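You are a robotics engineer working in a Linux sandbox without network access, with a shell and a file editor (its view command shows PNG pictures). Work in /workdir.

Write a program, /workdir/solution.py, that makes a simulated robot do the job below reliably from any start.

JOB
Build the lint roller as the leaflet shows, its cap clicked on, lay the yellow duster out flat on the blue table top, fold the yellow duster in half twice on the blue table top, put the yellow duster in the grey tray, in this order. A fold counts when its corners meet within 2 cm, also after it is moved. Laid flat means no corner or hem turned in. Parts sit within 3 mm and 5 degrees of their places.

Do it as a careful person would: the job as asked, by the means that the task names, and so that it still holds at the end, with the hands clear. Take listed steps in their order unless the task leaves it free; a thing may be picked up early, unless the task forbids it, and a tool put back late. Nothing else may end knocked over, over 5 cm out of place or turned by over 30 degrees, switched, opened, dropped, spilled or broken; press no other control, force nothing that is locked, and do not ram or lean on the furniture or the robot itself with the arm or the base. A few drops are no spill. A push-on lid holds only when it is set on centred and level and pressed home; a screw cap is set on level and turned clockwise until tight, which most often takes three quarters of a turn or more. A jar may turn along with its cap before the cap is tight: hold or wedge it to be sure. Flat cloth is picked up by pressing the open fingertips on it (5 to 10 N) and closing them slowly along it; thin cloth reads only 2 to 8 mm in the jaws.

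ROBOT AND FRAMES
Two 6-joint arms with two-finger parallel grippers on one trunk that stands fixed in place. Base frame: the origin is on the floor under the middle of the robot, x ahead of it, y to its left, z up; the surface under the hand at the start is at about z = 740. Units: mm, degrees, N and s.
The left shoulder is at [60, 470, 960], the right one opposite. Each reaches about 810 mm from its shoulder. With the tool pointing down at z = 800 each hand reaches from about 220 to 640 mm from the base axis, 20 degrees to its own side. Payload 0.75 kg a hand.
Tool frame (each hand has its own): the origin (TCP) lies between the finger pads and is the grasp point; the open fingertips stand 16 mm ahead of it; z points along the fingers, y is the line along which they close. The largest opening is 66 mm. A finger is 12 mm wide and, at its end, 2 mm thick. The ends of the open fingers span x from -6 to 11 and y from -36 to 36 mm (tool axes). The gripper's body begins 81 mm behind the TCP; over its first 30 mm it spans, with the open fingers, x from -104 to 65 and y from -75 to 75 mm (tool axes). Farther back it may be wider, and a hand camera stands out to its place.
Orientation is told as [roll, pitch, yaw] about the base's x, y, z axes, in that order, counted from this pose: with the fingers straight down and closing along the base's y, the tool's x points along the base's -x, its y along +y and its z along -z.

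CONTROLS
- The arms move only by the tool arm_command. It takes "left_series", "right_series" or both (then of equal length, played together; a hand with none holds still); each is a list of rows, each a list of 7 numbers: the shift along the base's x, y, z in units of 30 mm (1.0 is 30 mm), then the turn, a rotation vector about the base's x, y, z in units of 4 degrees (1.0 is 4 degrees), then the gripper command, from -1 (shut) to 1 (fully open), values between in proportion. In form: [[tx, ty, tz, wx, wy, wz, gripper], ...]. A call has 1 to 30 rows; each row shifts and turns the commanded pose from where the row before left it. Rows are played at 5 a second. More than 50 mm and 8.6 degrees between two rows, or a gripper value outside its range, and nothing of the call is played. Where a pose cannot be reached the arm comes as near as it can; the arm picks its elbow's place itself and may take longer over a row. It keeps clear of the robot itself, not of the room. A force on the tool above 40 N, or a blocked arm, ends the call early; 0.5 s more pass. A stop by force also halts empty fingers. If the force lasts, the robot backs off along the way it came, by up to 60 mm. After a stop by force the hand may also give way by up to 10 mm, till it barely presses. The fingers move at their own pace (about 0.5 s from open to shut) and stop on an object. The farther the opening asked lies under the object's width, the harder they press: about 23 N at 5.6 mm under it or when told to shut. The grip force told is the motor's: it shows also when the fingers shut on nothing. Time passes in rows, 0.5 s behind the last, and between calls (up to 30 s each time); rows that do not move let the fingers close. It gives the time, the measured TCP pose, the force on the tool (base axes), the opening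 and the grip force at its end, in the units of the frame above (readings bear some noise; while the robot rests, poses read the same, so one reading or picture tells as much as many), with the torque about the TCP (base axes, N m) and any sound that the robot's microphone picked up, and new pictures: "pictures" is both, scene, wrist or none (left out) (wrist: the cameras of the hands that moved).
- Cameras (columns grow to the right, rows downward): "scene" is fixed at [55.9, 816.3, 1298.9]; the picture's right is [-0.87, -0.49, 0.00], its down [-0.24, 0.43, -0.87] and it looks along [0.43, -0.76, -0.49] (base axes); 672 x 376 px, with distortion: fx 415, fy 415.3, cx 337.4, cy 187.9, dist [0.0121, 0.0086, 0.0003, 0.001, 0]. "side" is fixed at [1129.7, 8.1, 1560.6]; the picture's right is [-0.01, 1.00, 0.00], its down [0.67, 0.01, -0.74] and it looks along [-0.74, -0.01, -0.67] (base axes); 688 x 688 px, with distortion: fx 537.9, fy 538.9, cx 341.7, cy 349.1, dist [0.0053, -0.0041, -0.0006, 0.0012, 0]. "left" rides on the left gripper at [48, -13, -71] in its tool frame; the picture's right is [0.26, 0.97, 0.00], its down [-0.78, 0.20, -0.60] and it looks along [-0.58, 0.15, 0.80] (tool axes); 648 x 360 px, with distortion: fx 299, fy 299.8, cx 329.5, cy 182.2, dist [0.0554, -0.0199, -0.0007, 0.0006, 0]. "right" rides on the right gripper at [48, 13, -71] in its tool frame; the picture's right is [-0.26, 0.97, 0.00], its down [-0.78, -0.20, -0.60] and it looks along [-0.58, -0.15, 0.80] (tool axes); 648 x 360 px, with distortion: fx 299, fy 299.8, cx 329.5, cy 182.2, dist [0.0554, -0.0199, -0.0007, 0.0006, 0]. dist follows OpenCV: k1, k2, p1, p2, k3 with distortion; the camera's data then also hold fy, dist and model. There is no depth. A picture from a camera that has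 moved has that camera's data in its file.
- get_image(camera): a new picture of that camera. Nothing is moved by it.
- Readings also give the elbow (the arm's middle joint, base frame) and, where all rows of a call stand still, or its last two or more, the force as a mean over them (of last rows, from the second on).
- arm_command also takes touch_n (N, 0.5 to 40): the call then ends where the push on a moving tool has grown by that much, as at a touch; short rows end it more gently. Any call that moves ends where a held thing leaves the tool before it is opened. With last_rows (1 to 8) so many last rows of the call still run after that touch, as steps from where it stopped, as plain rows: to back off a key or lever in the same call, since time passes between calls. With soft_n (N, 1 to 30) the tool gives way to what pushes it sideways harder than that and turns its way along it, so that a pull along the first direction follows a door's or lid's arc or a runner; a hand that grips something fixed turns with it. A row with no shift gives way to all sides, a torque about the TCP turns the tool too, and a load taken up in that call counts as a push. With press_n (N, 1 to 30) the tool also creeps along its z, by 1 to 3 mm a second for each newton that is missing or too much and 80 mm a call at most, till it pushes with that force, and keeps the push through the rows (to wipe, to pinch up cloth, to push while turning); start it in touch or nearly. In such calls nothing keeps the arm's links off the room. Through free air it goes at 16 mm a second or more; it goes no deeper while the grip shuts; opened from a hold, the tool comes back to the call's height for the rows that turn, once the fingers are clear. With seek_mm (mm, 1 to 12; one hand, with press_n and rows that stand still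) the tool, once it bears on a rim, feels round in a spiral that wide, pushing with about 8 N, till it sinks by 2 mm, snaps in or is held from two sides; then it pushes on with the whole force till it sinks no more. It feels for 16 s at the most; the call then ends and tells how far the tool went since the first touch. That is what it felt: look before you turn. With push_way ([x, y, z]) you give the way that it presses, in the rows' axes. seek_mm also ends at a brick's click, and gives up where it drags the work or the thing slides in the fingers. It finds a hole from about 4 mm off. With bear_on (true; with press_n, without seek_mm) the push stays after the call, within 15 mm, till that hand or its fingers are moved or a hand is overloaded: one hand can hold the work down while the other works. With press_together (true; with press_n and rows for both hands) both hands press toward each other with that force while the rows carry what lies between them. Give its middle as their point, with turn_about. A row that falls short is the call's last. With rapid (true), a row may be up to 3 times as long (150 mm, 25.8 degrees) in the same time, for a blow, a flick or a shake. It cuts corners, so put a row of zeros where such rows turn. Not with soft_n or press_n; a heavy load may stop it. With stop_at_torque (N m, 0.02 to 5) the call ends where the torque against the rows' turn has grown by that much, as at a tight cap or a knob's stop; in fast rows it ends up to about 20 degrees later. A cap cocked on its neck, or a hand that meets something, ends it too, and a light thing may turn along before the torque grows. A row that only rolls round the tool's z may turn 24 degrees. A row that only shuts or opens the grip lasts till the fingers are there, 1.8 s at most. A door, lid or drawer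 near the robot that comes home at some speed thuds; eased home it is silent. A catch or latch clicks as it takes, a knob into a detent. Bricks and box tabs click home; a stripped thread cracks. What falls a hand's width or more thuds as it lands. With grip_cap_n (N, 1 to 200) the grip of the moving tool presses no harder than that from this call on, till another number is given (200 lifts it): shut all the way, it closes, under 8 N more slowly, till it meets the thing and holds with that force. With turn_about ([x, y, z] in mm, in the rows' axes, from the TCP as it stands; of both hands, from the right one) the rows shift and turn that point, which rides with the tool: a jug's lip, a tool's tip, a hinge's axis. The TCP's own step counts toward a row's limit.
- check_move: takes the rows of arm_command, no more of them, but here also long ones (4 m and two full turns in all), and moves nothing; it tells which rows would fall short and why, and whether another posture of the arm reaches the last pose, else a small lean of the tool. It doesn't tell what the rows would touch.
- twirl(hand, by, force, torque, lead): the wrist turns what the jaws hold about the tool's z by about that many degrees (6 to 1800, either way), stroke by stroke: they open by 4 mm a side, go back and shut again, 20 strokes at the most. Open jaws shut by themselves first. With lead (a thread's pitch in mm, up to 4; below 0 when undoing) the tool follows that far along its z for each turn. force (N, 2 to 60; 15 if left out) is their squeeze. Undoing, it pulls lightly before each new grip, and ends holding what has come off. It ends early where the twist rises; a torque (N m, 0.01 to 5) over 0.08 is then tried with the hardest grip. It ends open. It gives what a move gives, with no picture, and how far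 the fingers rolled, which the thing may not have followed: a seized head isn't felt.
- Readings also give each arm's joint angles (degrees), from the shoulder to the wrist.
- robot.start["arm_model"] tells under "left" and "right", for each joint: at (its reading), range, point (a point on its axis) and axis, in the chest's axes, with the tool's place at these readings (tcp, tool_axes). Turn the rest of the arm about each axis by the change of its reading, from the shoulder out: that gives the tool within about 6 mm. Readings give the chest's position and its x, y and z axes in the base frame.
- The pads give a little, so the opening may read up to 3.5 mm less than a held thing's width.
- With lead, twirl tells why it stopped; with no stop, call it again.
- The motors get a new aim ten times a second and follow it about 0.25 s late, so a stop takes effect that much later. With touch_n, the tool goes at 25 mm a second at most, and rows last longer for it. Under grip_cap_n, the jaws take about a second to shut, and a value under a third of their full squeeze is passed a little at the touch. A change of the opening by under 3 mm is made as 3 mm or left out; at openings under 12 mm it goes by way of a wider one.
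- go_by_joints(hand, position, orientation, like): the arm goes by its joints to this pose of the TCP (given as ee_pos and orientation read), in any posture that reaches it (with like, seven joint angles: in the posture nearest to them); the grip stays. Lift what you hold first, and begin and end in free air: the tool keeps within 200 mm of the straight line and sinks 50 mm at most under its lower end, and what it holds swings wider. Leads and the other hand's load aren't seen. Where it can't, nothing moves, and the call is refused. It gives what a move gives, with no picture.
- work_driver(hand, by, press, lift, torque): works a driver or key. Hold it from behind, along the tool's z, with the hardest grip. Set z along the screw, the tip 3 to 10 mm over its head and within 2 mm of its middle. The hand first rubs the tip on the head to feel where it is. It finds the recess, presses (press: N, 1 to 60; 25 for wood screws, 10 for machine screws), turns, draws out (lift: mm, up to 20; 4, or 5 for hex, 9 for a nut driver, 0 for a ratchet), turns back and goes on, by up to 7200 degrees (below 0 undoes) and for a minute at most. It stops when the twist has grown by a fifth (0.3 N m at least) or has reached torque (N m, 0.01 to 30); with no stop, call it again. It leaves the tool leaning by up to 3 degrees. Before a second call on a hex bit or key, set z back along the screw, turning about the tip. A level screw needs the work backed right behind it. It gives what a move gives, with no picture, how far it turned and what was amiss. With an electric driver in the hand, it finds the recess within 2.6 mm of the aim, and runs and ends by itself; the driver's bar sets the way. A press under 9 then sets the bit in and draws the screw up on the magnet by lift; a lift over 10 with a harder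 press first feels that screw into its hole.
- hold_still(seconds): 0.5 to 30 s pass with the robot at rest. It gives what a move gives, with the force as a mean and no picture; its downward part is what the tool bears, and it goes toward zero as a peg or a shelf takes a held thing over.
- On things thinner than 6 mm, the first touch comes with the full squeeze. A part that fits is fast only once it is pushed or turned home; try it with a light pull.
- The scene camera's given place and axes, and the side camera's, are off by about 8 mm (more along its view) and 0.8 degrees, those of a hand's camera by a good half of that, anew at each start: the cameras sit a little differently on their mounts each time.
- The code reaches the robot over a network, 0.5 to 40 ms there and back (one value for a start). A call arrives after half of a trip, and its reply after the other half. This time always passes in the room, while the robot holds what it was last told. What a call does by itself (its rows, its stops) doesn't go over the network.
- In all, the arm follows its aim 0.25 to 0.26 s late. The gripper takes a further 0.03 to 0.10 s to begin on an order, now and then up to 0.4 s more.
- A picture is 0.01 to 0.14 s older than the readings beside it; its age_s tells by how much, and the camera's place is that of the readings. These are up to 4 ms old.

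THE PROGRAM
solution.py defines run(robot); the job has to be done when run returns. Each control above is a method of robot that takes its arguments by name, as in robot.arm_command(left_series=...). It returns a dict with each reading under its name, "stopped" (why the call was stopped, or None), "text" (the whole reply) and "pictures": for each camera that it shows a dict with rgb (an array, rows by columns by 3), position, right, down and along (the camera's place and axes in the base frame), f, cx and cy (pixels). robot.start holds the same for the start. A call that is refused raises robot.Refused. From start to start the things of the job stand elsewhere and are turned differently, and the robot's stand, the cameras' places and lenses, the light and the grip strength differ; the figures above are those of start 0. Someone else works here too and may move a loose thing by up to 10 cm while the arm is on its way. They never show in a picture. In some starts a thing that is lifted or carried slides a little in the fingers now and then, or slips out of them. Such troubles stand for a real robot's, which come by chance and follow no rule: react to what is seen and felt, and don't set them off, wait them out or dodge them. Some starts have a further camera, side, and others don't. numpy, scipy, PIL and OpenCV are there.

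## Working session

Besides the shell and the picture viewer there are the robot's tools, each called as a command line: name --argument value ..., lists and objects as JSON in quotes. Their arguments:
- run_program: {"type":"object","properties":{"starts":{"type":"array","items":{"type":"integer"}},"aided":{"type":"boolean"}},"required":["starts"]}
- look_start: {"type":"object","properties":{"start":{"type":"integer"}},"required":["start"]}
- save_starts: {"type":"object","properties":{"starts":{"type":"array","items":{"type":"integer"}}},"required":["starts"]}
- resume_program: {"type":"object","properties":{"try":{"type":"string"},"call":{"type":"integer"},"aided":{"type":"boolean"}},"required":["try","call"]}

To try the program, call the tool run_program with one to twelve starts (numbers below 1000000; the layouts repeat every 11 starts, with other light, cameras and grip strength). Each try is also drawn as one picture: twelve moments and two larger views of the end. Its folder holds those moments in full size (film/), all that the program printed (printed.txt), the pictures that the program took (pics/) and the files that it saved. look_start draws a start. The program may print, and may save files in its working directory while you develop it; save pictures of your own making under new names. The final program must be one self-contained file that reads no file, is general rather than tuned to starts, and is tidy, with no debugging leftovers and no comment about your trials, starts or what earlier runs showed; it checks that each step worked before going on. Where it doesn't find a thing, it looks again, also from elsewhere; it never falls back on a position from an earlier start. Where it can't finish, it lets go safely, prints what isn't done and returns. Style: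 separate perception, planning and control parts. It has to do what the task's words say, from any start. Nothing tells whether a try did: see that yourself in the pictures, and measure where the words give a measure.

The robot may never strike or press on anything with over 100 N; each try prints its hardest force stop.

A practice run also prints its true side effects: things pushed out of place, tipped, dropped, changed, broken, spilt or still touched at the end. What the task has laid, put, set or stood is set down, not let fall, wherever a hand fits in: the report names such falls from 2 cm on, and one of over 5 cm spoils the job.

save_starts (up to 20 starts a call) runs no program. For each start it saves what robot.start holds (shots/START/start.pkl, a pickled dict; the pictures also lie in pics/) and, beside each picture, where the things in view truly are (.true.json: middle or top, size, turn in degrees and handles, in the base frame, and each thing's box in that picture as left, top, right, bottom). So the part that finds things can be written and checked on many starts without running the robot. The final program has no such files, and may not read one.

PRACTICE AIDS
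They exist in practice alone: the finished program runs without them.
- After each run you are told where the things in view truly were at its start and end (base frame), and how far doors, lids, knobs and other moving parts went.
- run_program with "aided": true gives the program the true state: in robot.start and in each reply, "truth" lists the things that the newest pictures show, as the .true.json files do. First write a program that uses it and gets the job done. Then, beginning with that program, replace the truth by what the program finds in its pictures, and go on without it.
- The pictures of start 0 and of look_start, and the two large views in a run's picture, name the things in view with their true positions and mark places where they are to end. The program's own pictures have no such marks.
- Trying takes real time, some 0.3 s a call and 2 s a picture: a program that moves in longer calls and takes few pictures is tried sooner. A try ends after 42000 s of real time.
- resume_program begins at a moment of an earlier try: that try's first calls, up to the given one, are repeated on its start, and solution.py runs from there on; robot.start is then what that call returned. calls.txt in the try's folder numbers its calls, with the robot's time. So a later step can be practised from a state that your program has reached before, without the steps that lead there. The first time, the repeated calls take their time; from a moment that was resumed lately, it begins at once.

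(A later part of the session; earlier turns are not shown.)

```bash
cd /workdir && cat dev/stacks.py; sed -n 1,260p src/b_vision.py; for r in 123_start122 122_start109 122_start111; do echo == $r; grep -an "checkpoint\|Trying\|Failure\|stop:" runs/$r/out.txt | cut -c1-200; done
```

```text
import sys,glob,re; sys.path.insert(0,'/workdir/dev')
from v import *
import sol
ims=[];lab=[]
for d in sorted(sum((glob.glob('/workdir/runs/'+p) for p in sys.argv[1].split(',')),[])):
    log=logof(d.split('/')[-1]); txt=open(d+'/out.txt').read(); byn={x['n']:x for x in log}
    for m in re.finditer(r'\[(\d+)\][^\n]*(=FOLD1|=FOLD2|=END) (\[\[.*?\]\])',txt):
        n=int(m[1]); c=np.array(eval(m[3]),float)
        views=[view_of(byn[k],'right') for k in range(n,n+8) if k in byn and 'right' in byn[k].get('pictures',{}) and 'gaze' in byn[k]['tag']]
        if m[2]!='=FOLD1': views=views[:1]
        groups=[c] if m[2]!='=FOLD1' else [c[np.argsort(c[:,1])[k:k+2]] for k in (2,0)]
        for g in groups:
            mid=g[g[:,2].argmin(),:2]; grid=sol.level_grid(mid-65,mid+65,g[:,2].min()+3,0.5)
            if not views: continue
            v=max(views,key=lambda v:v.sample(v.free.astype(np.float32),v.project(grid)).sum())
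            im=cv2.remap(v.rgb,*np.moveaxis(v.project(grid).astype(np.float32),2,0),cv2.INTER_CUBIC)
            for p in g:
                q=v.on_level(v.project(p),grid[0,0,2])[0,:2]; cv2.circle(im,tuple(int(x) for x in ((q-mid+65)*2)[::-1]),2,(0,0,255),-1)
            ims.append(im[::-1,::-1]); lab.append(f"{d[-2:]}{m[2]} {np.max(sol.norm(g[:,None,:2]-g[None,:,:2])):.0f}")
mont(ims,cols=int(sys.argv[2]) if len(sys.argv)>2 else 4,labels=lab,size=(300,300))


# ======================================================================================
# Perception: pictures, outlines and calibration
# ======================================================================================

def soft(value, low, high):
    """A ramp from 0 at low to 1 at high."""
    return np.clip((value - low) / (high - low), 0, 1).astype(np.float32)


def crispness(image):
    """How strong the edges come out in a picture for its sharpness and brightness; 1 is usual."""
    grey, near = image.mean(2), np.ones((7, 7), np.uint8)
    slope = np.hypot(*np.gradient(grey))
    contrast = cv2.morphologyEx(grey, cv2.MORPH_GRADIENT, near)
    on_edges = (contrast > 35) & (slope >= 0.9 * cv2.dilate(slope, near))
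    if on_edges.sum() < 50:
        return 1.0
    return float(np.clip(np.median(slope[on_edges] / contrast[on_edges]) * np.median(grey[grey > 75]) / 58, 0.55, 1.0))


class View:
    """A picture of a hand's camera, with the arm's readings at that moment."""

    def __init__(self, arm, picture, reply):
        self.arm = arm
        self.q, self.told = arm.reading(reply)
        self.opening = reply[arm.hand + "_grip_width"]
        self.play = np.zeros(6)
        self.rgb = np.asarray(picture["rgb"])
        self.smooth = cv2.GaussianBlur(self.rgb.astype(np.float32), (0, 0), 0.6)
        self.matrix = np.array([[picture["f"], 0, picture["cx"]],
                                [0, picture.get("fy", picture["f"]), picture["cy"]], [0, 0, 1.0]])
        self.distortion = np.array(picture.get("dist", np.zeros(5)), float)
        self.crispness = crispness(self.smooth)
        self.refresh()

    def refresh(self):
        """Take the arm's newest calibration over."""
        self.tool = self.arm.corrected(self.q, self.told, self.play)
        self.camera = self.tool @ self.arm.mount
        self.free = np.zeros(self.rgb.shape[:2], bool)
        self.free[4:-3, 3:-3] = True
        self.mask_fingers(self.tool, self.opening)

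    def mask(self, blocks):
        """Leave out the pixels that convex blocks cover."""
        mask = np.zeros(self.free.shape, np.uint8)
        for block in blocks:
            ahead = block[self.camera.to_local(block)[:, 2] > 5]
            if len(ahead) >= 3:
                corners = np.clip(self.project(ahead), -4e3, 4e3)
                cv2.fillConvexPoly(mask, cv2.convexHull(corners.astype(np.int32)), 1)
        self.free &= cv2.dilate(mask, np.ones((7, 7), np.uint8)) == 0

    def mask_fingers(self, tool, opening):
        self.mask([tool.to_world(block) for block in finger_blocks(opening)])

    def project(self, points, camera=None):
        local = (camera or self.camera).to_local(points)
        depth = np.maximum(local[..., 2], 1e-2)
        x, y = local[..., 0] / depth, local[..., 1] / depth
        k1, k2, p1, p2, k3 = self.distortion
        r2 = np.minimum(x * x + y * y, 1.8)
        gain = 1 + r2 * (k1 + r2 * (k2 + r2 * k3))
        xy = np.clip(x * y, -1, 1)
        u = x * gain + 2 * p1 * xy + p2 * (r2 + 2 * np.minimum(x * x, 2))
        v = y * gain + 2 * p2 * xy + p1 * (r2 + 2 * np.minimum(y * y, 2))
        return np.stack([u, v], -1) * np.diag(self.matrix)[:2] + self.matrix[:2, 2]

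    def rays(self, pixels):
        flat = cv2.undistortPoints(np.asarray(pixels, float).reshape(-1, 1, 2), self.matrix, self.distortion)
        return unit(np.column_stack([flat.reshape(-1, 2), np.ones(len(flat))]) @ self.camera.R.T)

    def on_level(self, pixels, z):
        """Where the pixels' rays meet the level z."""
        rays = self.rays(pixels)
        return self.camera.p + rays * ((z - self.camera.p[2]) / np.minimum(rays[:, 2], -0.05))[:, None]

    def sample(self, image, pixels):
        """The image's values at the pixels (rows by columns by 2), zero outside."""
        pixels = np.clip(pixels, -50, 2000).astype(np.float32)
        return cv2.remap(image, pixels[..., 0], pixels[..., 1], cv2.INTER_LINEAR)

    def shows(self, pixels):
        column, row = np.clip(np.round(pixels), 0, np.array(self.free.shape[::-1]) - 1).astype(int).T
        return self.free[row, column].T

    @property
    def colours(self):
        """How well each pixel fits each of the colours of the job, from 0 to 1."""
        if not hasattr(self, "_colours"):
            red, green, blue = np.moveaxis(np.log(self.smooth + 8), 2, 0)
            light, cool = (red + green + blue) / 3, blue - red
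            table = self.free & (cool > 0.15) & (blue > green + 0.05) & (light > 3.9)
            if table.sum() > 2000:
                # Under a blue cast, grey things look bluish too, but less so than the table.
                table &= cool > np.percentile(cool[table], 88) - 0.16
                light, cool = light - np.median(light[table]), cool - np.median(cool[table])
            else:
                light, cool = light - 4.85, cool - 0.4
            plain = soft(np.abs(red - green), 0.3, 0.2) * soft(np.abs(blue - green), 0.4, 0.25)
            self._colours = {
                "table": soft(cool, -0.28, -0.16) * soft(blue - green, 0.0, 0.06) * soft(light, -0.95, -0.7),
                "dark": soft(light, -0.24, -0.48),
                "grey": plain * soft(cool, -0.08, -0.2) * soft(light, -0.5, -0.25),
                "white": plain * soft(cool, -0.15, -0.28) * soft(light, -0.05, 0.2),
                "teal": soft(green - red, 0.35, 0.55) * soft(blue - green, 0.2, 0.08),
                "orange": soft(red - green, 0.22, 0.34) * soft(green - blue, 0.2, 0.35) * soft(light, -1.1, -0.7),
                "yellow": soft(red + green - 2 * blue, 0.35, 0.85) * soft(light, -2.0, -1.6),
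                "lit": soft(light, -0.75, -0.55),
            }
        return self._colours

    def edges(self, pixels, normals, reach, plain):
        """The best edge along each normal: its pixel, and its strength from 0 to 1.

        Where plain is set, the surface behind the normal is even, so the first edge from there counts most.
        """
        steps = np.arange(-reach - 1, reach + 1.01, 0.5)
        line = pixels[:, None] + steps[None, :, None] * normals[:, None]
        along = (normals[:, ::-1] * [-1, 1])[:, None]
        profile = sum(self.sample(self.smooth, line + k * along) for k in (-1, 0, 1)) / 3
        slope = norm(profile[:, 2:] - profile[:, :-2])
        before, here, after = slope[:, :-2], slope[:, 1:-1], slope[:, 2:]
        merit = np.sqrt(here) * (here >= before) * (here >= after) * np.exp(-0.78 * (steps[2:-2] / reach) ** 2)
        passed = np.maximum.accumulate(np.pad(slope, ((0, 0), (4, 0)))[:, :merit.shape[1]], 1)
        best = np.arange(len(pixels)), (merit / (1 + plain[:, None] * (passed / 15) ** 2)).argmax(1)
        a, b, c = before[best], here[best], after[best]
        offset = steps[2:-2][best[1]] + 0.5 * np.clip(0.5 * (a - c) / np.minimum(a - 2 * b + c, -1e-6), -1, 1)
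        return pixels + offset[:, None] * normals, soft(b / self.crispness, 4, 16) * (merit[best] > 0)


# Model points (in the frame of their owner) and the edges that were found for them.
Match = namedtuple("Match", "points pixels normals weights")


def match_edges(view, pose, points, tangents, reach, camera=None):
    pixels = view.project(pose.to_world(points), camera)
    normals = unit(view.project(pose.to_world(points + 0.1 * tangents), camera) - pixels)[:, ::-1] * [1, -1]
    if not len(points):
        return Match(points, pixels, normals, np.zeros(0))
    found, weights = view.edges(pixels, normals, reach, (np.abs(tangents[:, 2]) > 0.99) & (norm(points[:, :2]) > 12))
    return Match(points, found, normals, weights)


def misfit(view, pose, match, camera=None):
    """How far the model's points lie from their edges, in pixels."""
    return np.sum((view.project(pose.to_world(match.points), camera) - match.pixels) * match.normals, 1)


def calibrate_mount(view):
    """Find where the camera sits on the hand from the straight edges of the open fingers."""
    points, tangents = [], []
    for side in (-1, 1):
        def corner(x, y, z):
            return np.array([x, side * (view.opening / 2 + y), z])
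        for a, b, share in ((corner(-0.9, 0, 15.4), corner(8.7, 0, 15.4), np.linspace(0.15, 0.85, 10)),
                            (corner(-0.9, 0, 15.4), corner(-17.2, 4.4, -30), np.linspace(0.03, 0.8, 25)),
                            (corner(8.7, 2.2, 15.4), corner(18.0, 21.4, -30), np.linspace(0.03, 0.8, 25))):
            points.append(a + share[:, None] * (b - a))
            tangents.append(np.tile(unit(b - a), (len(share), 1)))
    points, tangents = np.vstack(points), np.vstack(tangents)
    tool, nominal = Pose(np.zeros(3), np.eye(3)), Arm(view.arm.hand).mount
    value = view.smooth.max(2)
    dark = cv2.morphologyEx((value < 0.42 * np.median(value[:100])).astype(np.uint8), cv2.MORPH_OPEN, np.ones((3, 3)))
    distance = np.minimum(sum(cv2.distanceTransform(m, cv2.DIST_L2, 3) for m in (dark, 1 - dark)), 10)
    shifts = np.mgrid[-14:15:1.5, -12:13:1.5, -14:15:2.0].reshape(3, -1).T
    pixels = view.project(points[None] - shifts[:, None], nominal)
    start = nominal.shifted(shifts[view.sample(10 - distance, pixels).mean(1).argmax()])
    step, spread = nominal.step_to(start), np.array([4, 4, 4, 0.3, 0.3, 0.3])
    for reach in (8, 5, 3, 2):
        match = match_edges(view, tool, points, tangents, reach, nominal.nudged(step))
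        step = least_squares(lambda s: np.r_[match.weights * misfit(view, tool, match, nominal.nudged(s)),
                                             0.3 * s / spread], step, loss="cauchy", f_scale=reach / 3).x
    fits = np.abs(misfit(view, tool, match, nominal.nudged(step))) < 0.7
    if np.mean(fits * match.weights) < 0.6:
        return False
    view.arm.mount = nominal.nudged(step)
    view.refresh()
    return True


def hidden_by(body, eye, points):
    """Which of the points the body hides from the eye."""
    origin = body.pose.to_local(eye)
    ray = body.pose.to_local(points) - origin
    ray[:, 2] += 1e-9
    a, b = np.sum(ray[:, :2] ** 2, 1) + 1e-12, ray[:, :2] @ origin[:2]
    hidden = np.zeros(len(points), bool)
    for radius, bottom, top, sides in SHAPES[body.name].prisms:
        square = b * b - a * (origin[:2] @ origin[:2] - (radius - (0.9 if sides else 0.3)) ** 2)
        root = np.sqrt(np.maximum(square, 0))
        ends = (np.array([[bottom + 0.2], [top - 0.2]]) - origin[2]) / ray[:, 2]
        enter = np.maximum.reduce([(-b - root) / a, ends.min(0), np.zeros_like(a)])
        leave = np.minimum.reduce([(-b + root) / a, ends.max(0), np.ones_like(a)])
        hidden |= (square > 0) & (leave > enter)
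    return hidden


def outline(view, body, others=(), flats=False):
    """The visible points of a body's outline and their tangents, in the body's frame.

    With flats, a ten-sided prism is known to have flats that face the body's y axis.
    """
    shape, eye = SHAPES[body.name], body.pose.to_local(view.camera.p)
    points, tangents = [], []
    rims = [(r, h, sides) for r, *ends, sides in shape.prisms for h in ends if r > 6 or h == ends[0]]
    for radius, height, sides in rims + [(r, h, 0) for r, h in shape.circles]:
        count = int(np.clip(600 * radius / norm(eye - height * UP), 12, 90))
        angle = (np.arange(count) + 0.5) * 360 / count
        facing = (angle // 36 + 0.5) * 36 if sides and flats else angle
        if sides and flats:
            radius = 0.97 * radius / np.cos(np.radians(angle - facing))
        points.append(np.column_stack([*(radius * toward(angle)), np.full(count, height)]))
        tangents.append(np.column_stack([*toward(facing + 90), np.zeros(count)]))
    for radius, bottom, top, sides in shape.prisms:
        if top - bottom > 8 and norm(eye[:2]) > 1.2 * radius:
            heights = np.linspace(bottom + 2, top - 2, int((top - bottom) / 3))
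            for side in (-1, 1):
                angle = heading(eye) + side * np.degrees(np.arccos(radius / norm(eye[:2])))
                place = 1.02 * radius * toward(round(angle / 36) * 36) if sides and flats else radius * toward(angle)
                points.append(np.array([at_height(place, h) for h in heights]))
                tangents.append(np.tile(-side * UP, (len(heights), 1)))
    points, tangents = np.vstack(points), np.vstack(tangents)
    world = body.pose.to_world(points)
    seen = view.shows(view.project(world))
    for other in (body, *others):
        seen &= ~hidden_by(other, view.camera.p, world)
    return points[seen], tangents[seen]


def swollen(points, by):
    """A body's points, moved away from its axis."""
    return points + by * unit(points * [1, 1, 0])


def match_body(view, body, reach, others=(), flats=False, swell=0.0):
    points, tangents = outline(view, body, others, flats)
    return match_edges(view, body.pose, swollen(points, swell), tangents, reach)._replace(points=points)


# A fitted body, the share of its outline that was found, and the edges that were matched.
Fit = namedtuple("Fit", "body quality match")


def fit_body(view, body, spread, reach=6, others=(), flats=False, pivot=0.0, start=np.zeros(6), swell=0.01):
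    """Fit a body's pose to the edges in a view.

    spread tells how far it may be off (shifts and turns in its own axes, about the point at the
    height pivot on its axis) and swell how far its radius may be; start is a first guess of the step.
    """
    lift = Pose(pivot * UP, np.eye(3))
    centre, spread, step = body.pose @ lift, np.r_[spread, swell], np.r_[start, 0.0]

    def moved(step):
        return centre.nudged(step[:6]) @ lift.inverse()

    def errors(step):
== 123_start122
1:[32] t=56 rt=111 checkpoint survey
32:[96] t=140 rt=204 checkpoint ring
64:[172] t=226 rt=314 checkpoint drum
118:[287] t=348 rt=501 checkpoint roll
140:  [341] push_home/click/step/shift/move/move_all/play stop: None | sound: snap
147:[347] t=419 rt=604 checkpoint cap
263:Trying again: the cover doesn't go onto the handle.
269:    raise Failure("can't find the " + " and the ".join(sorted(missing)) + " standing on the table")
270:<run_path>.Failure: can't find the cover standing on the table
== 122_start109
1:[32] t=56 rt=99 checkpoint survey
32:[96] t=139 rt=210 checkpoint ring
64:[170] t=225 rt=324 checkpoint drum
101:[244] t=314 rt=468 checkpoint roll
123:  [297] push_home/click/step/shift/move/move_all/play stop: None | sound: snap
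130:[303] t=384 rt=577 checkpoint cap
136:  [317] arrive/travel/play stop: stopped in row 16 (left hand): the held thing left the tool; the commanded pose is now the measured one | sound: None
137:Trying again: the cover has slipped out of the fingers.
149:    raise Failure("can't find the " + " and the ".join(sorted(missing)) + " standing on the table")
150:<run_path>.Failure: can't find the cover standing on the table
== 122_start111
1:[32] t=55 rt=91 checkpoint survey
32:[96] t=139 rt=200 checkpoint ring
64:[159] t=214 rt=305 checkpoint drum
83:  [211] enter/descend/step/shift/move/move_all/play stop: stopped in row 1 (left hand): the held thing left the tool; the commanded pose is now the measured one | sound: None
84:Trying again: the roll has slipped out of the fingers.
97:    raise Failure("can't find the " + " and the ".join(sorted(missing)) + " standing on the table")
98:<run_path>.Failure: can't find the roll standing on the table
```

```bash
cd /workdir && sed -n 147,200p runs/123_start122/out.txt | cut -c1-170; sed -n 64,96p runs/122_start111/out.txt | cut -c1-220; sed -n 130,148p runs/122_start109/out.txt | cut -c1-200; cat dev/v.py; sed -n 260,391p src/b_vision.py
```

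```text
[347] t=419 rt=604 checkpoint cap
{'cap': ([540.0, 275.0, 951.0], 0), 'stand': ([540.0, 275.0, 849.0], 0)}
[349] t=423 rt=608 grasp cover 26 -97 [  24.3   28.5  118.6   64.9   40.5 -126.9]
[351] t=431 rt=614 sight cover 0.97 175 [ 0.3 -0.8 -0.4]
[359] t=440 rt=622 width 54.1 10.5 [ 1.4 -1.5  0.6]
[359] t=440 rt=622 placing 30 -10
[362] t=446 rt=630 along 0.67 [ 0.   0.3 -0.1  0.5  0.1  0. ] 53.8
[362] t=446 rt=630 stand 0.0 0 [ 0.1 -0.  -0.1  0.5  0.1]
[367] t=456 rt=652 along 0.05 [-0.   0.7  0.   0.   0.  -0. ] 52.9
[367] t=456 rt=652 stand 0.0 0 [-0.9  0.1  0.1  0.   6. ]
[368] t=457 rt=655   guide handle 0.81 92 [3.2 0.1 0.1 0.6 0.3]
[368] t=457 rt=655   guide handle 0.81 93 [-0.4  0.6  0.1  0.1  0.1]
[368] t=457 rt=655   guide roll 0.86 127 [ 1.2  0.1  0.6 -0.1  0.1]
[368] t=457 rt=655 across 0.28 100 [-0.9  0.1  1.3  0.1 -1.1  0. ]
[382] t=470 rt=689   guide handle 0.76 91 [5.7 0.8 1.  0.3 0.9]
[382] t=470 rt=689   guide handle 0.79 92 [-1.3  0.5  0.   0.1  0.3]
[382] t=470 rt=689   guide roll 0.75 126 [ 1.7  0.5  0.6 -0.   0.1]
[382] t=470 rt=689 across 0.14 102 [ 0.4  0.  -0.6 -0.  -2.4 -0. ]
[386] t=474 rt=701 lined [  0.5  -0.1 226.8] [  3.1  -0.6 224.7] [  2.    0.4 222.3] [  0.6  -0.3 220.5] [  0.4  -1.4 217.6] [  1.1  -0.7 217.2] [ -0.1   0.2 216.4] [ -1.
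[391] t=478 rt=713 ENTER cover False [  1.   -0.5 207.4] [  1.9  -0.8 207.1] [  2.6  -1.2 207. ] [  3.   -1.1 206.9] [  3.1  -1.3 206.8]
[396] t=484 rt=725 along 0.03 [ 0.   0.9  0.   0.2 -0.   0. ] 52.7
[396] t=484 rt=725 stand 0.0 0 [ 0.5  0.2 -0.  -0.2  1.6]
[397] t=485 rt=726   guide handle 0.78 92 [ 2.2  1.3  0.5  0.1 -0.2]
[397] t=485 rt=726   guide handle 0.79 92 [ 0.3  0.2  0.1  0.  -0. ]
[397] t=485 rt=726   guide roll 0.87 125 [-1.  -0.5  0.9 -0.1 -0. ]
[397] t=485 rt=727 across 0.48 103 [ 3.7  0.  -2.  -0.  -4.5 -0. ]
[408] t=494 rt=738   guide handle 0.8 92 [ 2.6  1.5  0.5  0.1 -0.1]
[408] t=494 rt=738   guide handle 0.8 92 [ 0.2  0.2 -0.   0.  -0. ]
[408] t=494 rt=738   guide roll 0.9 124 [-1.  -0.3  0.8 -0.1 -0. ]
[408] t=494 rt=739 across 0.06 102 [-1.1  0.  -0.1 -0.  -2.1 -0. ]
[412] t=498 rt=744 lined [  1.    0.5 232.4] [ -0.5  -0.1 227.6] [ -0.4  -0.2 222.9] [ -0.4  -0.5 219.7] [  0.4   1.3 215.2] [ -0.4  -0.9 214.7] [  0.1   1.6 213.8] [  0.
[417] t=501 rt=755 ENTER cover False [  0.9   0.9 207.3] [  1.7  -0.6 207.3] [  2.9  -0.9 207.1] [  3.2  -1.4 207.1] [  2.1  -0.2 207.1]
[422] t=507 rt=763 along 0.03 [ 0.   0.5 -0.  -0.   0.  -0. ] 52.7
[422] t=507 rt=763 stand 0.0 0 [ 0.9  0.3  0.  -0.   0.4]
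[423] t=508 rt=765   guide handle 0.81 92 [ 2.4  1.5  0.7  0.1 -0.2]
[423] t=508 rt=765   guide handle 0.81 92 [ 0.3  0.1  0.   0.  -0. ]
[423] t=508 rt=765   guide roll 0.88 121 [-1.  -0.3  0.9 -0.1 -0. ]
[423] t=508 rt=765 across 0.47 102 [ 4.7 -0.  -2.4 -0.  -4.8 -0. ]
[431] t=515 rt=774   guide handle 0.82 92 [ 2.1  1.7  0.7  0.1 -0.1]
[431] t=515 rt=774   guide handle 0.82 92 [ 0.2  0.1  0.   0.  -0. ]
[431] t=515 rt=774   guide roll 0.88 114 [-1.  -0.2  0.9 -0.1 -0. ]
[431] t=515 rt=775 across 0.18 102 [-3.6  0.   0.6 -0.  -0.6 -0. ]
[434] t=518 rt=779 lined [ -0.9   1.5 230.6] [  0.    2.4 225.1] [ -0.    0.7 219.6] [ -0.4   2.2 217.2] [ -0.6   1.5 215.4] [  0.8   2.2 211.9] [  0.6  -0.9 210.4] [ -0.
[439] t=522 rt=788 ENTER cover False [  0.    2.4 207.6] [  0.5   2.8 207.5] [  1.9   1.8 207.2] [  3.    0.6 207.1] [  2.    1.1 207.2]
[444] t=527 rt=796 along 0.03 [ 0.   0.5  0.   0.1 -0.  -0. ] 52.7
[444] t=527 rt=796 stand 0.0 0 [ 1.   0.3 -0.   0.  -0.4]
[445] t=528 rt=799   guide handle 0.82 92 [ 2.2  1.7  0.9 -0.  -0. ]
[445] t=528 rt=799   guide handle 0.82 92 [ 0.1  0.1 -0.  -0.  -0. ]
[445] t=528 rt=799   guide roll 0.87 124 [-1.  -0.4  0.8 -0.1  0. ]
[445] t=528 rt=799 across 0.54 100 [ 0.9  0.   0.2  0.  -1.2  0. ]
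[458] t=539 rt=813   guide handle 0.8 92 [ 2.2  2.   0.8  0.1 -0.1]
[458] t=539 rt=813   guide handle 0.8 92 [ 0.2  0.1  0.   0.  -0. ]
[458] t=539 rt=813   guide roll 0.86 120 [-1.  -0.3  0.8 -0.1  0. ]
[458] t=539 rt=814 across 0.24 102 [-3.   0.  -3.9  0.  -0.4 -0. ]
[159] t=214 rt=305 checkpoint drum
{'drum': ([539.0, 275.0, 897.0], 0), 'stand': ([540.0, 275.0, 849.0], 0)}
[161] t=218 rt=309 grasp roll 25 -105 [  21.1   20.1  135.4   61.2   38.2 -138.2]
[163] t=226 rt=316 sight roll 0.96 264 [ 1.5 -1.5  0.4]
[171] t=235 rt=325 width 44.1 5.1 [ 2.  -1.5  0.6]
[171] t=235 rt=325 placing 34 -20
[174] t=241 rt=335 along 0.09 [ 0.2  0.7  0.1  0.3 -0.1 -0. ] 44.5
[174] t=241 rt=335 stand 0.85 21 [-0.3  0.8 -0.2  0.  -0. ]
[179] t=251 rt=360 along 0.15 [-0.  -0.7  0.  -1.3  0.  -0. ] 44.5
[179] t=251 rt=360 stand 0.0 5 [ 3.3  0.7  1.7 -1.8  6.9]
[180] t=252 rt=364   guide handle 0.87 118 [ 6.8 -2.1  0.5  0.4  1.2]
[180] t=252 rt=364   guide handle 0.79 120 [-1.8  0.8 -0.   0.2  0.5]
[180] t=252 rt=364   guide drum 0.74 127 [1.2 0.1 0.2 0.  0.1]
[180] t=252 rt=365 across 0.04 89 [-0.9  0.   0.7 -0.  -0.   0. ]
[189] t=260 rt=383   guide handle 0.86 107 [ 2.5  0.5 -0.6 -0.  -0.4]
[189] t=260 rt=383   guide handle 0.86 108 [ 0.5  0.1 -0.1 -0.  -0.2]
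[189] t=260 rt=383   guide drum 0.81 127 [ 0.5 -0.2  0.7 -0.  -0. ]
[189] t=260 rt=384 across 0.11 79 [-1.1  0.   0.1 -0.   0.3  0. ]
[201] t=269 rt=406 lined [  3.6   0.4 223.8] [  3.8   0.7 219.4] [  4.4  -0.5 215.9] [  3.2   0.7 213. ] [  3.   -1.3 212.6] [  3.7  -0.5 212. ] [  4.1  -0.6 209.5] [  4.1  -0.2 207.7] [  4.4  -0.1 205.1] [  4.4   0.2 20
  [211] enter/descend/step/shift/move/move_all/play stop: stopped in row 1 (left hand): the held thing left the tool; the commanded pose is now the measured one | sound: None
Trying again: the roll has slipped out of the fingers.
[214] t=282 rt=433 stand 0.9 18 [ 0.4  0.4  0.1 -0.   0. ]
[215] t=283 rt=434   guide handle 0.95 112 [ 4.2  0.8 -1.   0.  -0.1]
[215] t=283 rt=434   guide handle 0.95 113 [ 0.2  0.2 -0.1  0.  -0. ]
[215] t=283 rt=434   guide drum 0.0 0 [ 0.2  0.2 -0.1  0.  -0. ]
[215] t=283 rt=435 across 0.29 177 [-2.4 -0.1  0.9 -0.2  1.6  0. ]
[215] t=283 rt=435 SEATED roll None 101.2
[222] t=298 rt=449 found cap [407.6 334.3 740. ] 2 [413.  328.6 740. ]
Traceback (most recent call last):
  File "solution.py", line 1922, in build_roller
    find_again(rig, PARTS[index:])
    ~~~~~~~~~~^^^^^^^^^^^^^^^^^^^^
  File "solution.py", line 1631, in find_again
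[303] t=384 rt=577 checkpoint cap
{'cap': ([490.0, 225.0, 951.0], 0), 'stand': ([490.0, 225.0, 849.0], 0)}
[305] t=388 rt=585 grasp cover 24 -106 [   9.    20.8  136.    58.1   46.  -147.1]
[307] t=396 rt=594 sight cover 0.97 173 [ 1.5 -0.7 -0. ]
[315] t=405 rt=601 width 53.8 10.0 [-0.6  0.3 -0.1]
[315] t=405 rt=601 placing 29 0
  [317] arrive/travel/play stop: stopped in row 16 (left hand): the held thing left the tool; the commanded pose is now the measured one | sound: None
Trying again: the cover has slipped out of the fingers.
[321] t=415 rt=613 stand 0.9 86 [ 1.1 -0.2  0.1 -0.  -0.1]
[322] t=416 rt=614   guide handle 0.0 0 [ 1.1 -0.2  0.1 -0.  -0.1]
[322] t=416 rt=614   guide handle 0.0 0 [ 1.1 -0.2  0.1 -0.  -0.1]
[322] t=416 rt=614   guide roll 0.0 0 [ 1.1 -0.2  0.1 -0.  -0.1]
[322] t=416 rt=614 across 0.0 0 [0. 0. 0. 0. 0. 0.]
[322] t=416 rt=614 SEATED cover None 101.2
Traceback (most recent call last):
  File "solution.py", line 1922, in build_roller
    find_again(rig, PARTS[index:])
    ~~~~~~~~~~^^^^^^^^^^^^^^^^^^^^
  File "solution.py", line 1631, in find_again
import pickle,cv2,numpy as np,glob,sys
class Pic(dict):
    def __getitem__(s,k):
        v=dict.__getitem__(s,k)
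        return cv2.imdecode(v,1) if k=='rgb' and np.ndim(v)<3 else v
def logof(run):
    log=pickle.load(open(glob.glob(f'/workdir/runs/{run}*/log.pkl')[0],'rb'))
    for d in log:
        if d.get('pictures'): d['pictures']={c:Pic(p) for c,p in d['pictures'].items()}
    return log
def pics(log,cam=None):
    return [(i,c,p) for i,d in enumerate(log) for c,p in d.get('pictures',{}).items() if cam is None or c==cam or (isinstance(cam,tuple) and c in cam)]
def mont(ims,name='m',cols=3,labels=None,size=None):
    ims=[np.ascontiguousarray(i).copy() for i in ims]
    if size is None: size=(ims[0].shape[1],ims[0].shape[0])
    ims=[cv2.resize(i,size,interpolation=cv2.INTER_AREA if i.shape[1]>size[0] else cv2.INTER_CUBIC) for i in ims]
    ims=[np.dstack([i]*3) if i.ndim==2 else i for i in ims]
    if labels is not None:
        for i,l in zip(ims,labels): cv2.putText(i,str(l),(5,20),0,0.6,(255,0,0),2)
    while len(ims)%cols: ims.append(np.zeros_like(ims[0]))
    m=np.vstack([np.hstack(ims[i:i+cols]) for i in range(0,len(ims),cols)])
    cv2.imwrite(f'/workdir/view/{name}.png',m[...,::-1])
def view_of(d,h):
    import sol
    a=sol.Arm(h); a.offsets=d['arms'][h][0]; a.mount=sol.Pose(*d['arms'][h][1])
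    return sol.View(a,d['pictures'][h],d)
def draw(v,bodies,scale=3,crop=None,others=(),flats=False):
    import sol
    im=cv2.resize(v.rgb,None,fx=scale,fy=scale,interpolation=cv2.INTER_CUBIC)
    im=(255*(im/255.)**0.7).astype(np.uint8)
    for b,c in zip(bodies,[(255,0,0),(0,255,0),(0,0,255),(255,255,0),(255,0,255)]):
        p,_=sol.outline(v,b,others,flats)
        for u in v.project(b.pose.to_world(p)): cv2.circle(im,tuple(int(x) for x in (u+.5)*scale),1,c,-1)
    im=im[::-1,::-1]
    if crop: im=im[crop[1]*scale:crop[3]*scale,crop[0]*scale:crop[2]*scale]
    return im
def ck(path):
    import sol
    st=pickle.load(open('/workdir/runs/'+path,'rb'))
    f=lambda x:(sol.Body(x[1],sol.Pose(*x[2])) if x[0]=='B' else sol.Pose(*x[1])) if isinstance(x,tuple) else x
    st['held']={h:f(b) for h,b in st['held'].items()}; st['bodies']={h:f(b) for h,b in st['bodies'].items()}; st['leaflet']=f(st['leaflet']); st['tray']=f(st['tray'])
    return st
np.set_printoptions(suppress=True,linewidth=200,precision=1)
def scatter(x,y,c,xr,yr,size=(760,170),step=None):
    im=np.full((size[1],size[0],3),255,np.uint8)
    f=lambda a,b:(int((a-xr[0])/(xr[1]-xr[0])*size[0]),int((yr[1]-b)/(yr[1]-yr[0])*size[1]))
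    if step:
        for g in np.arange(np.ceil(yr[0]/step)*step,yr[1],step): cv2.line(im,f(xr[0],g),f(xr[1],g),(215,215,215)); cv2.putText(im,f'{g:.1f}',f(xr[0],g),0,.35,(0,0,0))
    for a,b,k in zip(x,y,c): cv2.circle(im,f(a,b),2,{'r':(255,0,0),'b':(0,0,255),'k':(0,0,0),'g':(0,160,0)}[k],-1)
    im[0]=0; im[:,0]=0
    return im
def film(runs,cams=('side',),after=32,cols=4,size=(380,320),crop=(130,250,510,570),sel=None):
    ims=[];lab=[]
    for r in runs:
        log=logof(r); P=[(log[i]['n'],c,p) for i,c,p in pics(log,cams) if log[i]['n']>after]
        if sel is not None: P=[P[k] for k in sel if -len(P)<=k<len(P)]
        for n,c,p in P:
            im=np.asarray(p['rgb'])
            if c=='side': im=im[crop[1]:crop[3],crop[0]:crop[2]]
            elif c!='scene': im=im[::-1,::-1]
            ims.append(cv2.resize(im,size,interpolation=cv2.INTER_AREA)); lab.append(f'{r.split("start")[-1]}:{n}{c[0]}')
        while len(runs)>1 and len(ims)%cols: ims.append(np.zeros_like(ims[0])); lab.append('')
    mont(ims,cols=cols,labels=lab)
def sils(run,cols=5,size=(300,300),sel=None):
    fs=sorted(glob.glob(f'/workdir/runs/{run}/sil_*.png'),key=lambda f:int(f.split('sil_')[1].split('_')[0]))
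    if sel is not None: fs=[f for f in fs if sel(int(f.split('sil_')[1].split('_')[0]),f)]
    return [cv2.resize(cv2.imread(f)[...,::-1],size,interpolation=cv2.INTER_AREA) for f in fs],[run.split('start')[-1]+':'+f.split('sil_')[1][:-4] for f in fs]
def side(run,ns=None,size=(300,300),after=33):
    log=logof(run); P=[(log[i]['n'],p) for i,c,p in pics(log,'side') if (log[i]['n'] in ns if ns else log[i]['n']>after)]
    return [cv2.resize(np.asarray(p['rgb'])[80:560,100:580],size,interpolation=cv2.INTER_AREA) for n,p in P],[f'{run.split("start")[-1]}:{n}' for n,p in P]
def cat(*parts,cols=5,name='m'): mont(sum((p[0] for p in parts),[]),name,cols,sum((p[1] for p in parts),[]))
def wrist(run,ns=None,size=(300,230),tag=None,crop=(150,40,490,300)):
    log=logof(run); P=[(log[i]['n'],c,p) for i,c,p in pics(log,('left','right')) if (log[i]['n'] in ns if ns else tag in log[i]['tag'])]
    return [cv2.resize(np.asarray(p['rgb'])[::-1,::-1][crop[1]:crop[3],crop[0]:crop[2]],size,interpolation=cv2.INTER_AREA) for n,c,p in P],[f'{run.split("start")[-1]}:{n}{c[0]}' for n,c,p in P]
import re
def sil_at(run,pat,size=(300,300),kind='over'):
    ns=[(int(re.match(r'\[(\d+)',l).group(1)),l) for l in open(f'/workdir/runs/{run}/out.txt') if re.search(pat,l) and l[0]=='[']
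    fs={int(f.split('sil_')[1].split('_')[0]):f for f in glob.glob(f'/workdir/runs/{run}/sil_*.png')}
    ims=[];lab=[]
    for n,l in ns:
        k=max(x for x in fs if x<=n); ims.append(cv2.resize(cv2.imread(fs[k])[...,::-1],size,interpolation=cv2.INTER_AREA)); lab.append(f'{run.split("start")[-1]}:{n} '+' '.join(l.split()[-2:])[:9]*('hem' in pat))
    return ims,lab
    def errors(step):
        return misfit(view, moved(step), match._replace(points=swollen(match.points, step[6])))

    for width in np.maximum(reach * np.array([1, 0.7, 0.45, 0, 0]), 2.0):
        match = match_body(view, Body(body.name, moved(step)), width, others, flats, step[6])
        if len(match.points) < 12:
            return Fit(body, 0.0, match)
        for _ in range(3):
            error = errors(step)
            slope = np.column_stack([(errors(step + 0.01 * e) - error) / 0.01 for e in np.eye(7)])
            weight = match.weights / (1 + (3.5 * error / width) ** 2) / (0.6 * width) ** 2
            step = step - np.linalg.solve(slope.T @ (weight[:, None] * slope) + np.diag(spread ** -2.0),
                                          slope.T @ (weight * error) + step / spread ** 2)
    slack = 0.6 + 150 / norm(moved(step).to_world(match.points) - view.camera.p).mean()
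    found = match.weights * (np.abs(errors(step)) < min(slack, 1.6))
    LAST[:]=step #D
    return Fit(Body(body.name, moved(step)), float(found.mean()), match)
LAST=np.zeros(7) #D


# What shows around a standing thing's axis at the height of its plainest face:
# rings (inner radius, outer radius) with the colour that is there, or with "-" isn't.
LOOKS = {
    "stand": (101.2, [(11, 25, "teal"), (32, 37, "-teal")]),
    "ring": (12, [(8, 14, "dark"), (21, 27, "-dark"), (21, 27, "table")]),
    "drum": (88, [(0, 3.5, "dark"), (8, 15, "grey"), (8, 15, "-dark")]),
    "roll": (100, [(0, 17, "dark"), (20.8, 22.6, "white")]),
    "cap": (6, [(0, 19, "teal"), (27, 32, "-teal"), (27, 32, "table")]),
    "cover": (125, [(0, 24, "orange"), (30, 34, "-orange")]),
}


def level_grid(low, high, z, pitch):
    """Points on a level, pitch apart: rows along x, columns along y."""
    xs, ys = (np.arange(a, b, pitch) for a, b in zip(low, high))
    return np.stack([*np.meshgrid(xs, ys, indexing="ij"), np.full((len(xs), len(ys)), z)], -1)


def find_standing(view, name, low, high, spread):
    """The fits of the best places, within a rectangle, at which the thing may stand."""
    height, rings = LOOKS[name]
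    grid = level_grid(np.subtract(low, 40), np.add(high, 40), TABLE_Z + height, 1.5)
    pixels = view.project(grid)
    seen = view.sample(view.free.astype(np.float32), pixels)
    radius = 1.5 * norm(np.moveaxis(np.mgrid[-25:26, -25:26], 0, -1))
    score = np.ones(seen.shape, np.float32)
    for inner, outer, colour in rings:
        kernel = ((radius >= inner) & (radius <= outer)).astype(np.float32)
        kernel /= kernel.sum()
        value = view.sample(view.colours[colour.lstrip("-")], pixels)
        value = 1 - value if colour[0] == "-" else value
        cover = cv2.filter2D(seen, -1, kernel, borderType=cv2.BORDER_CONSTANT)
        share = cv2.filter2D(value * seen, -1, kernel, borderType=cv2.BORDER_CONSTANT) / np.maximum(cover, 0.75)
        # At the table's edge, only half of what is round a thing is table.
        score *= soft(share, 0.0, 0.45) if colour == "table" else share
    if name == "cover":
        light = view.sample(np.log(view.smooth[..., 1] + 8), pixels)
        top, rim = (((radius > a) & (radius < b)).astype(np.float32) for a, b in ((21, 26), (29, 34)))
        score *= soft(cv2.filter2D(light, -1, top / top.sum() - rim / rim.sum()), -0.3, 0.3)
    fits = []
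    for _ in range(3):
        row, column = np.unravel_index(score.argmax(), score.shape)
        if score[row, column] < 0.2:
            break
        fit = fit_body(view, Body(name, upright(grid[row, column])), spread, pivot=height)
        if len(fit.match.points) >= 25:
            fits.append(fit._replace(quality=fit.quality * min(1.0, 0.4 + score[row, column])))
        cv2.circle(score, (int(column), int(row)), 14, 0, -1)
    return sorted(fits, key=lambda fit: -fit.quality)


def face_centre(body):
    return body.pose.to_world(LOOKS[body.name][0] * UP)


def agreeing(sightings, within):
    """Of (view, fit) pairs, the best group that tells one place, one fit a view."""
    best, best_weight = [], 0.0
    for _, seed in sightings:
        group = {}
        for view, fit in sorted(sightings, key=lambda pair: pair[1].quality):
            if norm(face_centre(fit.body) - face_centre(seed.body)) < within:
                group[view] = fit
        weight = sum(fit.quality ** 3 for fit in group.values())
        if weight > best_weight:
            best, best_weight = list(group.items()), weight
    return best


def calibrate_joints(arms, sightings):
    """Solve for the joints' offsets and the places of the things that the views show.

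    sightings maps a thing's name to its (view, fit) pairs. Returns the things as bodies.
    """
    views = list({view: None for pairs in sightings.values() for view, _ in pairs})
    places = {name: np.median([face_centre(fit.body)[:2] for _, fit in pairs], 0) for name, pairs in sightings.items()}
    matches = {(view, name): fit.match for name, pairs in sightings.items() for view, fit in pairs}
    index, count = {}, 0
    for key, size in [(arm, 6) for arm in arms] + [(view, 6) for view in views] + [(name, 2) for name in places]:
        index[key], count = np.arange(count, count + size), count + size
    priors = {arm: np.array([0.6, 0.6, 0.6, 2, 2, 3]) for arm in arms}
    priors.update({view: np.array([0.1, 0.1, 0.1, 0.15, 0.15, 0.2]) for view in views})
    for tolerance in (40, 15, 6, 3, 1.5, 1, 0.7, 0.7):
        bodies = {name: Body(name, upright(xy)) for name, xy in places.items()}
        normal, gradient = 1e-6 * np.eye(count), np.zeros(count)
        for key, spread in priors.items():
            normal[index[key], index[key]] += spread ** -2.0
            gradient[index[key]] += (key.play if key in views else key.offsets) / spread ** 2
        for view in views:
            varied = [view.arm.corrected(view.q, view.told, view.play + 0.01 * e) @ view.arm.mount for e in np.eye(6)]
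            for name, body in bodies.items():
                if (view, name) not in matches:
                    continue
                if tolerance <= 1:
                    matches[view, name] = match_body(view, body, 2.5, [b for b in bodies.values() if b is not body])
                match = matches[view, name]
                error = misfit(view, body.pose, match)
                by_joint = [misfit(view, body.pose, match, camera) for camera in varied]
                by_place = [misfit(view, body.pose.shifted(0.01 * e), match) for e in np.eye(3)[:2]]
                slope = (np.column_stack(2 * by_joint + by_place) - error[:, None]) / 0.01
                weight = match.weights / (1 + (error / tolerance) ** 2) / (1 + 0.3 * tolerance) ** 2
                rows = np.r_[index[view.arm], index[view], index[name]]
                normal[np.ix_(rows, rows)] += slope.T @ (weight[:, None] * slope)
                gradient[rows] += slope.T @ (weight * error)
        step = -np.linalg.solve(normal, gradient)
        for arm in arms:
            arm.offsets = arm.offsets + step[index[arm]]
        for view in views:
            view.play = view.play + step[index[view]]
            view.refresh()
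        places = {name: xy + step[index[name]] for name, xy in places.items()}
    return {name: Body(name, upright(xy)) for name, xy in places.items()}
```

```bash
cd /workdir && python3 - <<'E'
import glob,re,collections
# slides seen: big steps in along/across fits, and lost holds, per run
for r in sorted(glob.glob('runs/1[012]*')):
    try: T=open(r+'/out.txt',errors='ignore').read()
    except: continue
    if 'grasp ring' not in T: continue
    part=None; ev=[]
    for l in T.splitlines():
        m=re.search(r' grasp (\w+)',l)
        if m: part=m[1]
        m=re.search(r' across ([\d.]+) (\d+) \[(.*)\]',l)
        if m:
            v=[float(x) for x in m[3].split()]
            if float(m[1])>0.7 and (abs(v[2])>3.5 or abs(v[4])>5): ev.append(f'{part}:{v[0]},{v[2]},{v[4]}')
            if float(m[1])<0.55: ev.append(part+'?')
        if 'Trying' in l: ev.append(l[13:])
        if 'checkpoint cover' in l: break
    print(r[5:],re.findall(r'width [\d.]+ ([\d.]+)',T)[:5],ev[:9])
E
```

```text
107_start64 ['28.9', '27.7', '5.0', '28.9', '11.4'] []
107_start65 ['25.3', '25.1', '4.6', '25.8', '9.9'] []
107_start66 ['32.6', '31.8', '6.3', '32.6', '10.1'] []
107_start67 ['32.6', '32.2', '4.0', '25.6', '32.5'] []
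107_start68 ['20.9', '20.3', '4.4', '20.6', '12.5'] ['ring?', 'ring?', 'ring?']
107_start69 ['32.6', '32.6', '4.7', '32.4', '9.6'] []
107_start70 ['20.7', '20.6', '4.1', '17.2', '21.7'] ['roll:1.2,6.0,-1.4']
107_start71 ['31.1', '29.6', '4.6', '30.6', '11.1'] []
107_start72 ['32.3', '31.4', '5.9', '32.6', '9.8'] []
107_start73 ['23.3', '23.9', '3.2', '23.7', '11.5'] []
107_start74 ['26.1', '25.6', '3.8', '25.3', '10.1'] ['cap?', 'cap?', 'cover:2.0,-5.3,-0.1']
107_start75 ['21.8', '21.3', '4.3', '17.4', '21.0'] []
113_start76 ['32.5', '30.7', '6.1', '32.9', '9.3'] []
113_start77 ['31.1', '30.2', '6.2', '30.8', '11.0'] []
113_start78 ['16.2', '21.0', '20.8', '4.7', '20.3'] []
113_start79 ['32.5', '31.2', '4.9', '4.8', '32.6'] ['ring?', ' the roll has slipped out of the fingers.', 'roll?', 'cover?', 'cover?', 'cover?', 'cover?', 'cover?', 'cover?']
113_start80 ['32.1', '32.9', '6.4', '32.2'] []
113_start81 ['32.7', '33.2', '6.1', '31.9', '9.8'] []
113_start82 ['32.5', '31.4', '5.0', '32.8', '9.3'] []
113_start83 ['29.5', '27.9', '4.2', '29.3'] []
113_start84 ['32.1', '33.0', '6.0', '26.0', '32.6'] []
113_start85 ['28.0', '27.3', '5.1', '27.5', '11.1'] []
113_start86 ['32.1', '32.4', '4.8', '31.4', '9.8'] []
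113_start87 ['30.3', '30.2', '5.5', '29.8', '10.5'] []
114_start88 ['27.8', '27.2', '4.2', '22.2', '28.0'] []
114_start89 ['32.6', '32.3', '5.0', '32.1', '10.5'] []
114_start90 ['23.4', '23.2', '5.5', '23.3', '11.6'] ['ring?']
114_start91 ['32.7', '32.4', '5.3', '32.3', '9.6'] []
114_start92 ['21.9', '21.6', '4.1', '21.6', '11.1'] ['roll:1.4,5.8,-1.0']
114_start93 ['32.5', '30.8', '4.3', '32.1', '10.4'] ['roll:-0.0,4.4,-0.2']
114_start94 ['32.3', '32.8', '5.5', '32.0', '9.8'] []
114_start95 ['32.5', '30.5', '5.4', '5.5', '32.9'] ['ring?', ' the roll has slipped out of the fingers.', 'roll?']
114_start96 ['31.8', '31.2', '5.7', '31.9', '9.4'] []
114_start97 ['20.3', '20.4', '4.3', '20.7', '10.0'] ['roll:-0.2,5.9,-2.6']
114_start98 ['25.6', '25.3', '4.3', '25.0', '10.0'] []
114_start99 ['28.2', '27.6', '5.6', '28.5', '9.9'] []
122_start100 ['32.6', '32.5', '6.2', '31.9', '9.9'] []
122_start101 ['22.7', '21.9', '4.9', '22.6', '10.8'] ['ring?', 'ring?', 'ring?', 'ring?', 'ring?', 'cap?', 'cap?']
122_start102 ['32.4', '31.3', '5.5', '23.1', '33.0'] []
122_start103 ['32.5', '30.9', '4.8', '31.9', '9.8'] []
122_start104 ['30.9', '30.6', '5.5', '31.0', '9.5'] ['roll:3.3,5.1,-1.0']
122_start105 ['32.4', '32.0', '6.7', '32.6', '10.1'] []
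122_start106 ['31.0', '31.7', '5.6', '31.8', '9.5'] ['cap?', 'cap?', 'cap?']
122_start107 ['33.1', '32.3', '5.7', '32.6', '9.4'] []
122_start108 ['23.8', '32.2', '32.6', '5.0', '32.2'] []
122_start109 ['31.7', '31.2', '5.9', '32.8', '10.0'] [' the cover has slipped out of the fingers.', 'cover?']
122_start110 ['33.0', '31.1', '5.6', '32.6', '10.1'] []
122_start111 ['28.1', '27.7', '5.1'] ['roll?', 'roll?', ' the roll has slipped out of the fingers.', 'roll?']
123_start112 ['32.9', '31.7', '5.9', '32.4', '9.7'] ['ring?', 'ring?', 'ring?']
123_start113 ['33.0', '33.2', '4.4', '32.6', '9.4'] []
123_start114 ['32.2', '32.6', '3.2', '32.8', '9.9'] []
123_start115 ['32.6', '31.4', '4.8', '32.4', '9.7'] ['roll:0.4,-11.1,-1.4', 'cap?']
123_start116 ['32.7', '27.9', '4.9', '32.0', '9.8'] []
123_start117 ['20.9', '21.0', '4.2', '21.1', '12.3'] ['cap?', 'cap?']
123_start118 ['33.3', '32.7', '3.5', '32.8', '9.9'] []
123_start119 ['32.7', '32.8', '5.2', '32.5', '9.7'] []
123_start120 ['20.8', '20.1', '3.9', '19.9', '12.0'] ['roll:-1.6,4.3,-1.9']
123_start121 ['32.7', '31.3', '5.3', '24.0', '32.4'] []
123_start122 ['31.3', '30.4', '4.7', '31.3', '10.5'] ['cover?', 'cover?', 'cover?', 'cover?', 'cover?', 'cover?', 'cover?', 'cover?', 'cover?']
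123_start123 ['31.1', '30.0', '6.1', '30.3', '11.6'] ['ring?', 'ring?', 'ring?', 'ring?', 'roll?', 'roll:3.2,-10.9,-0.6']
```

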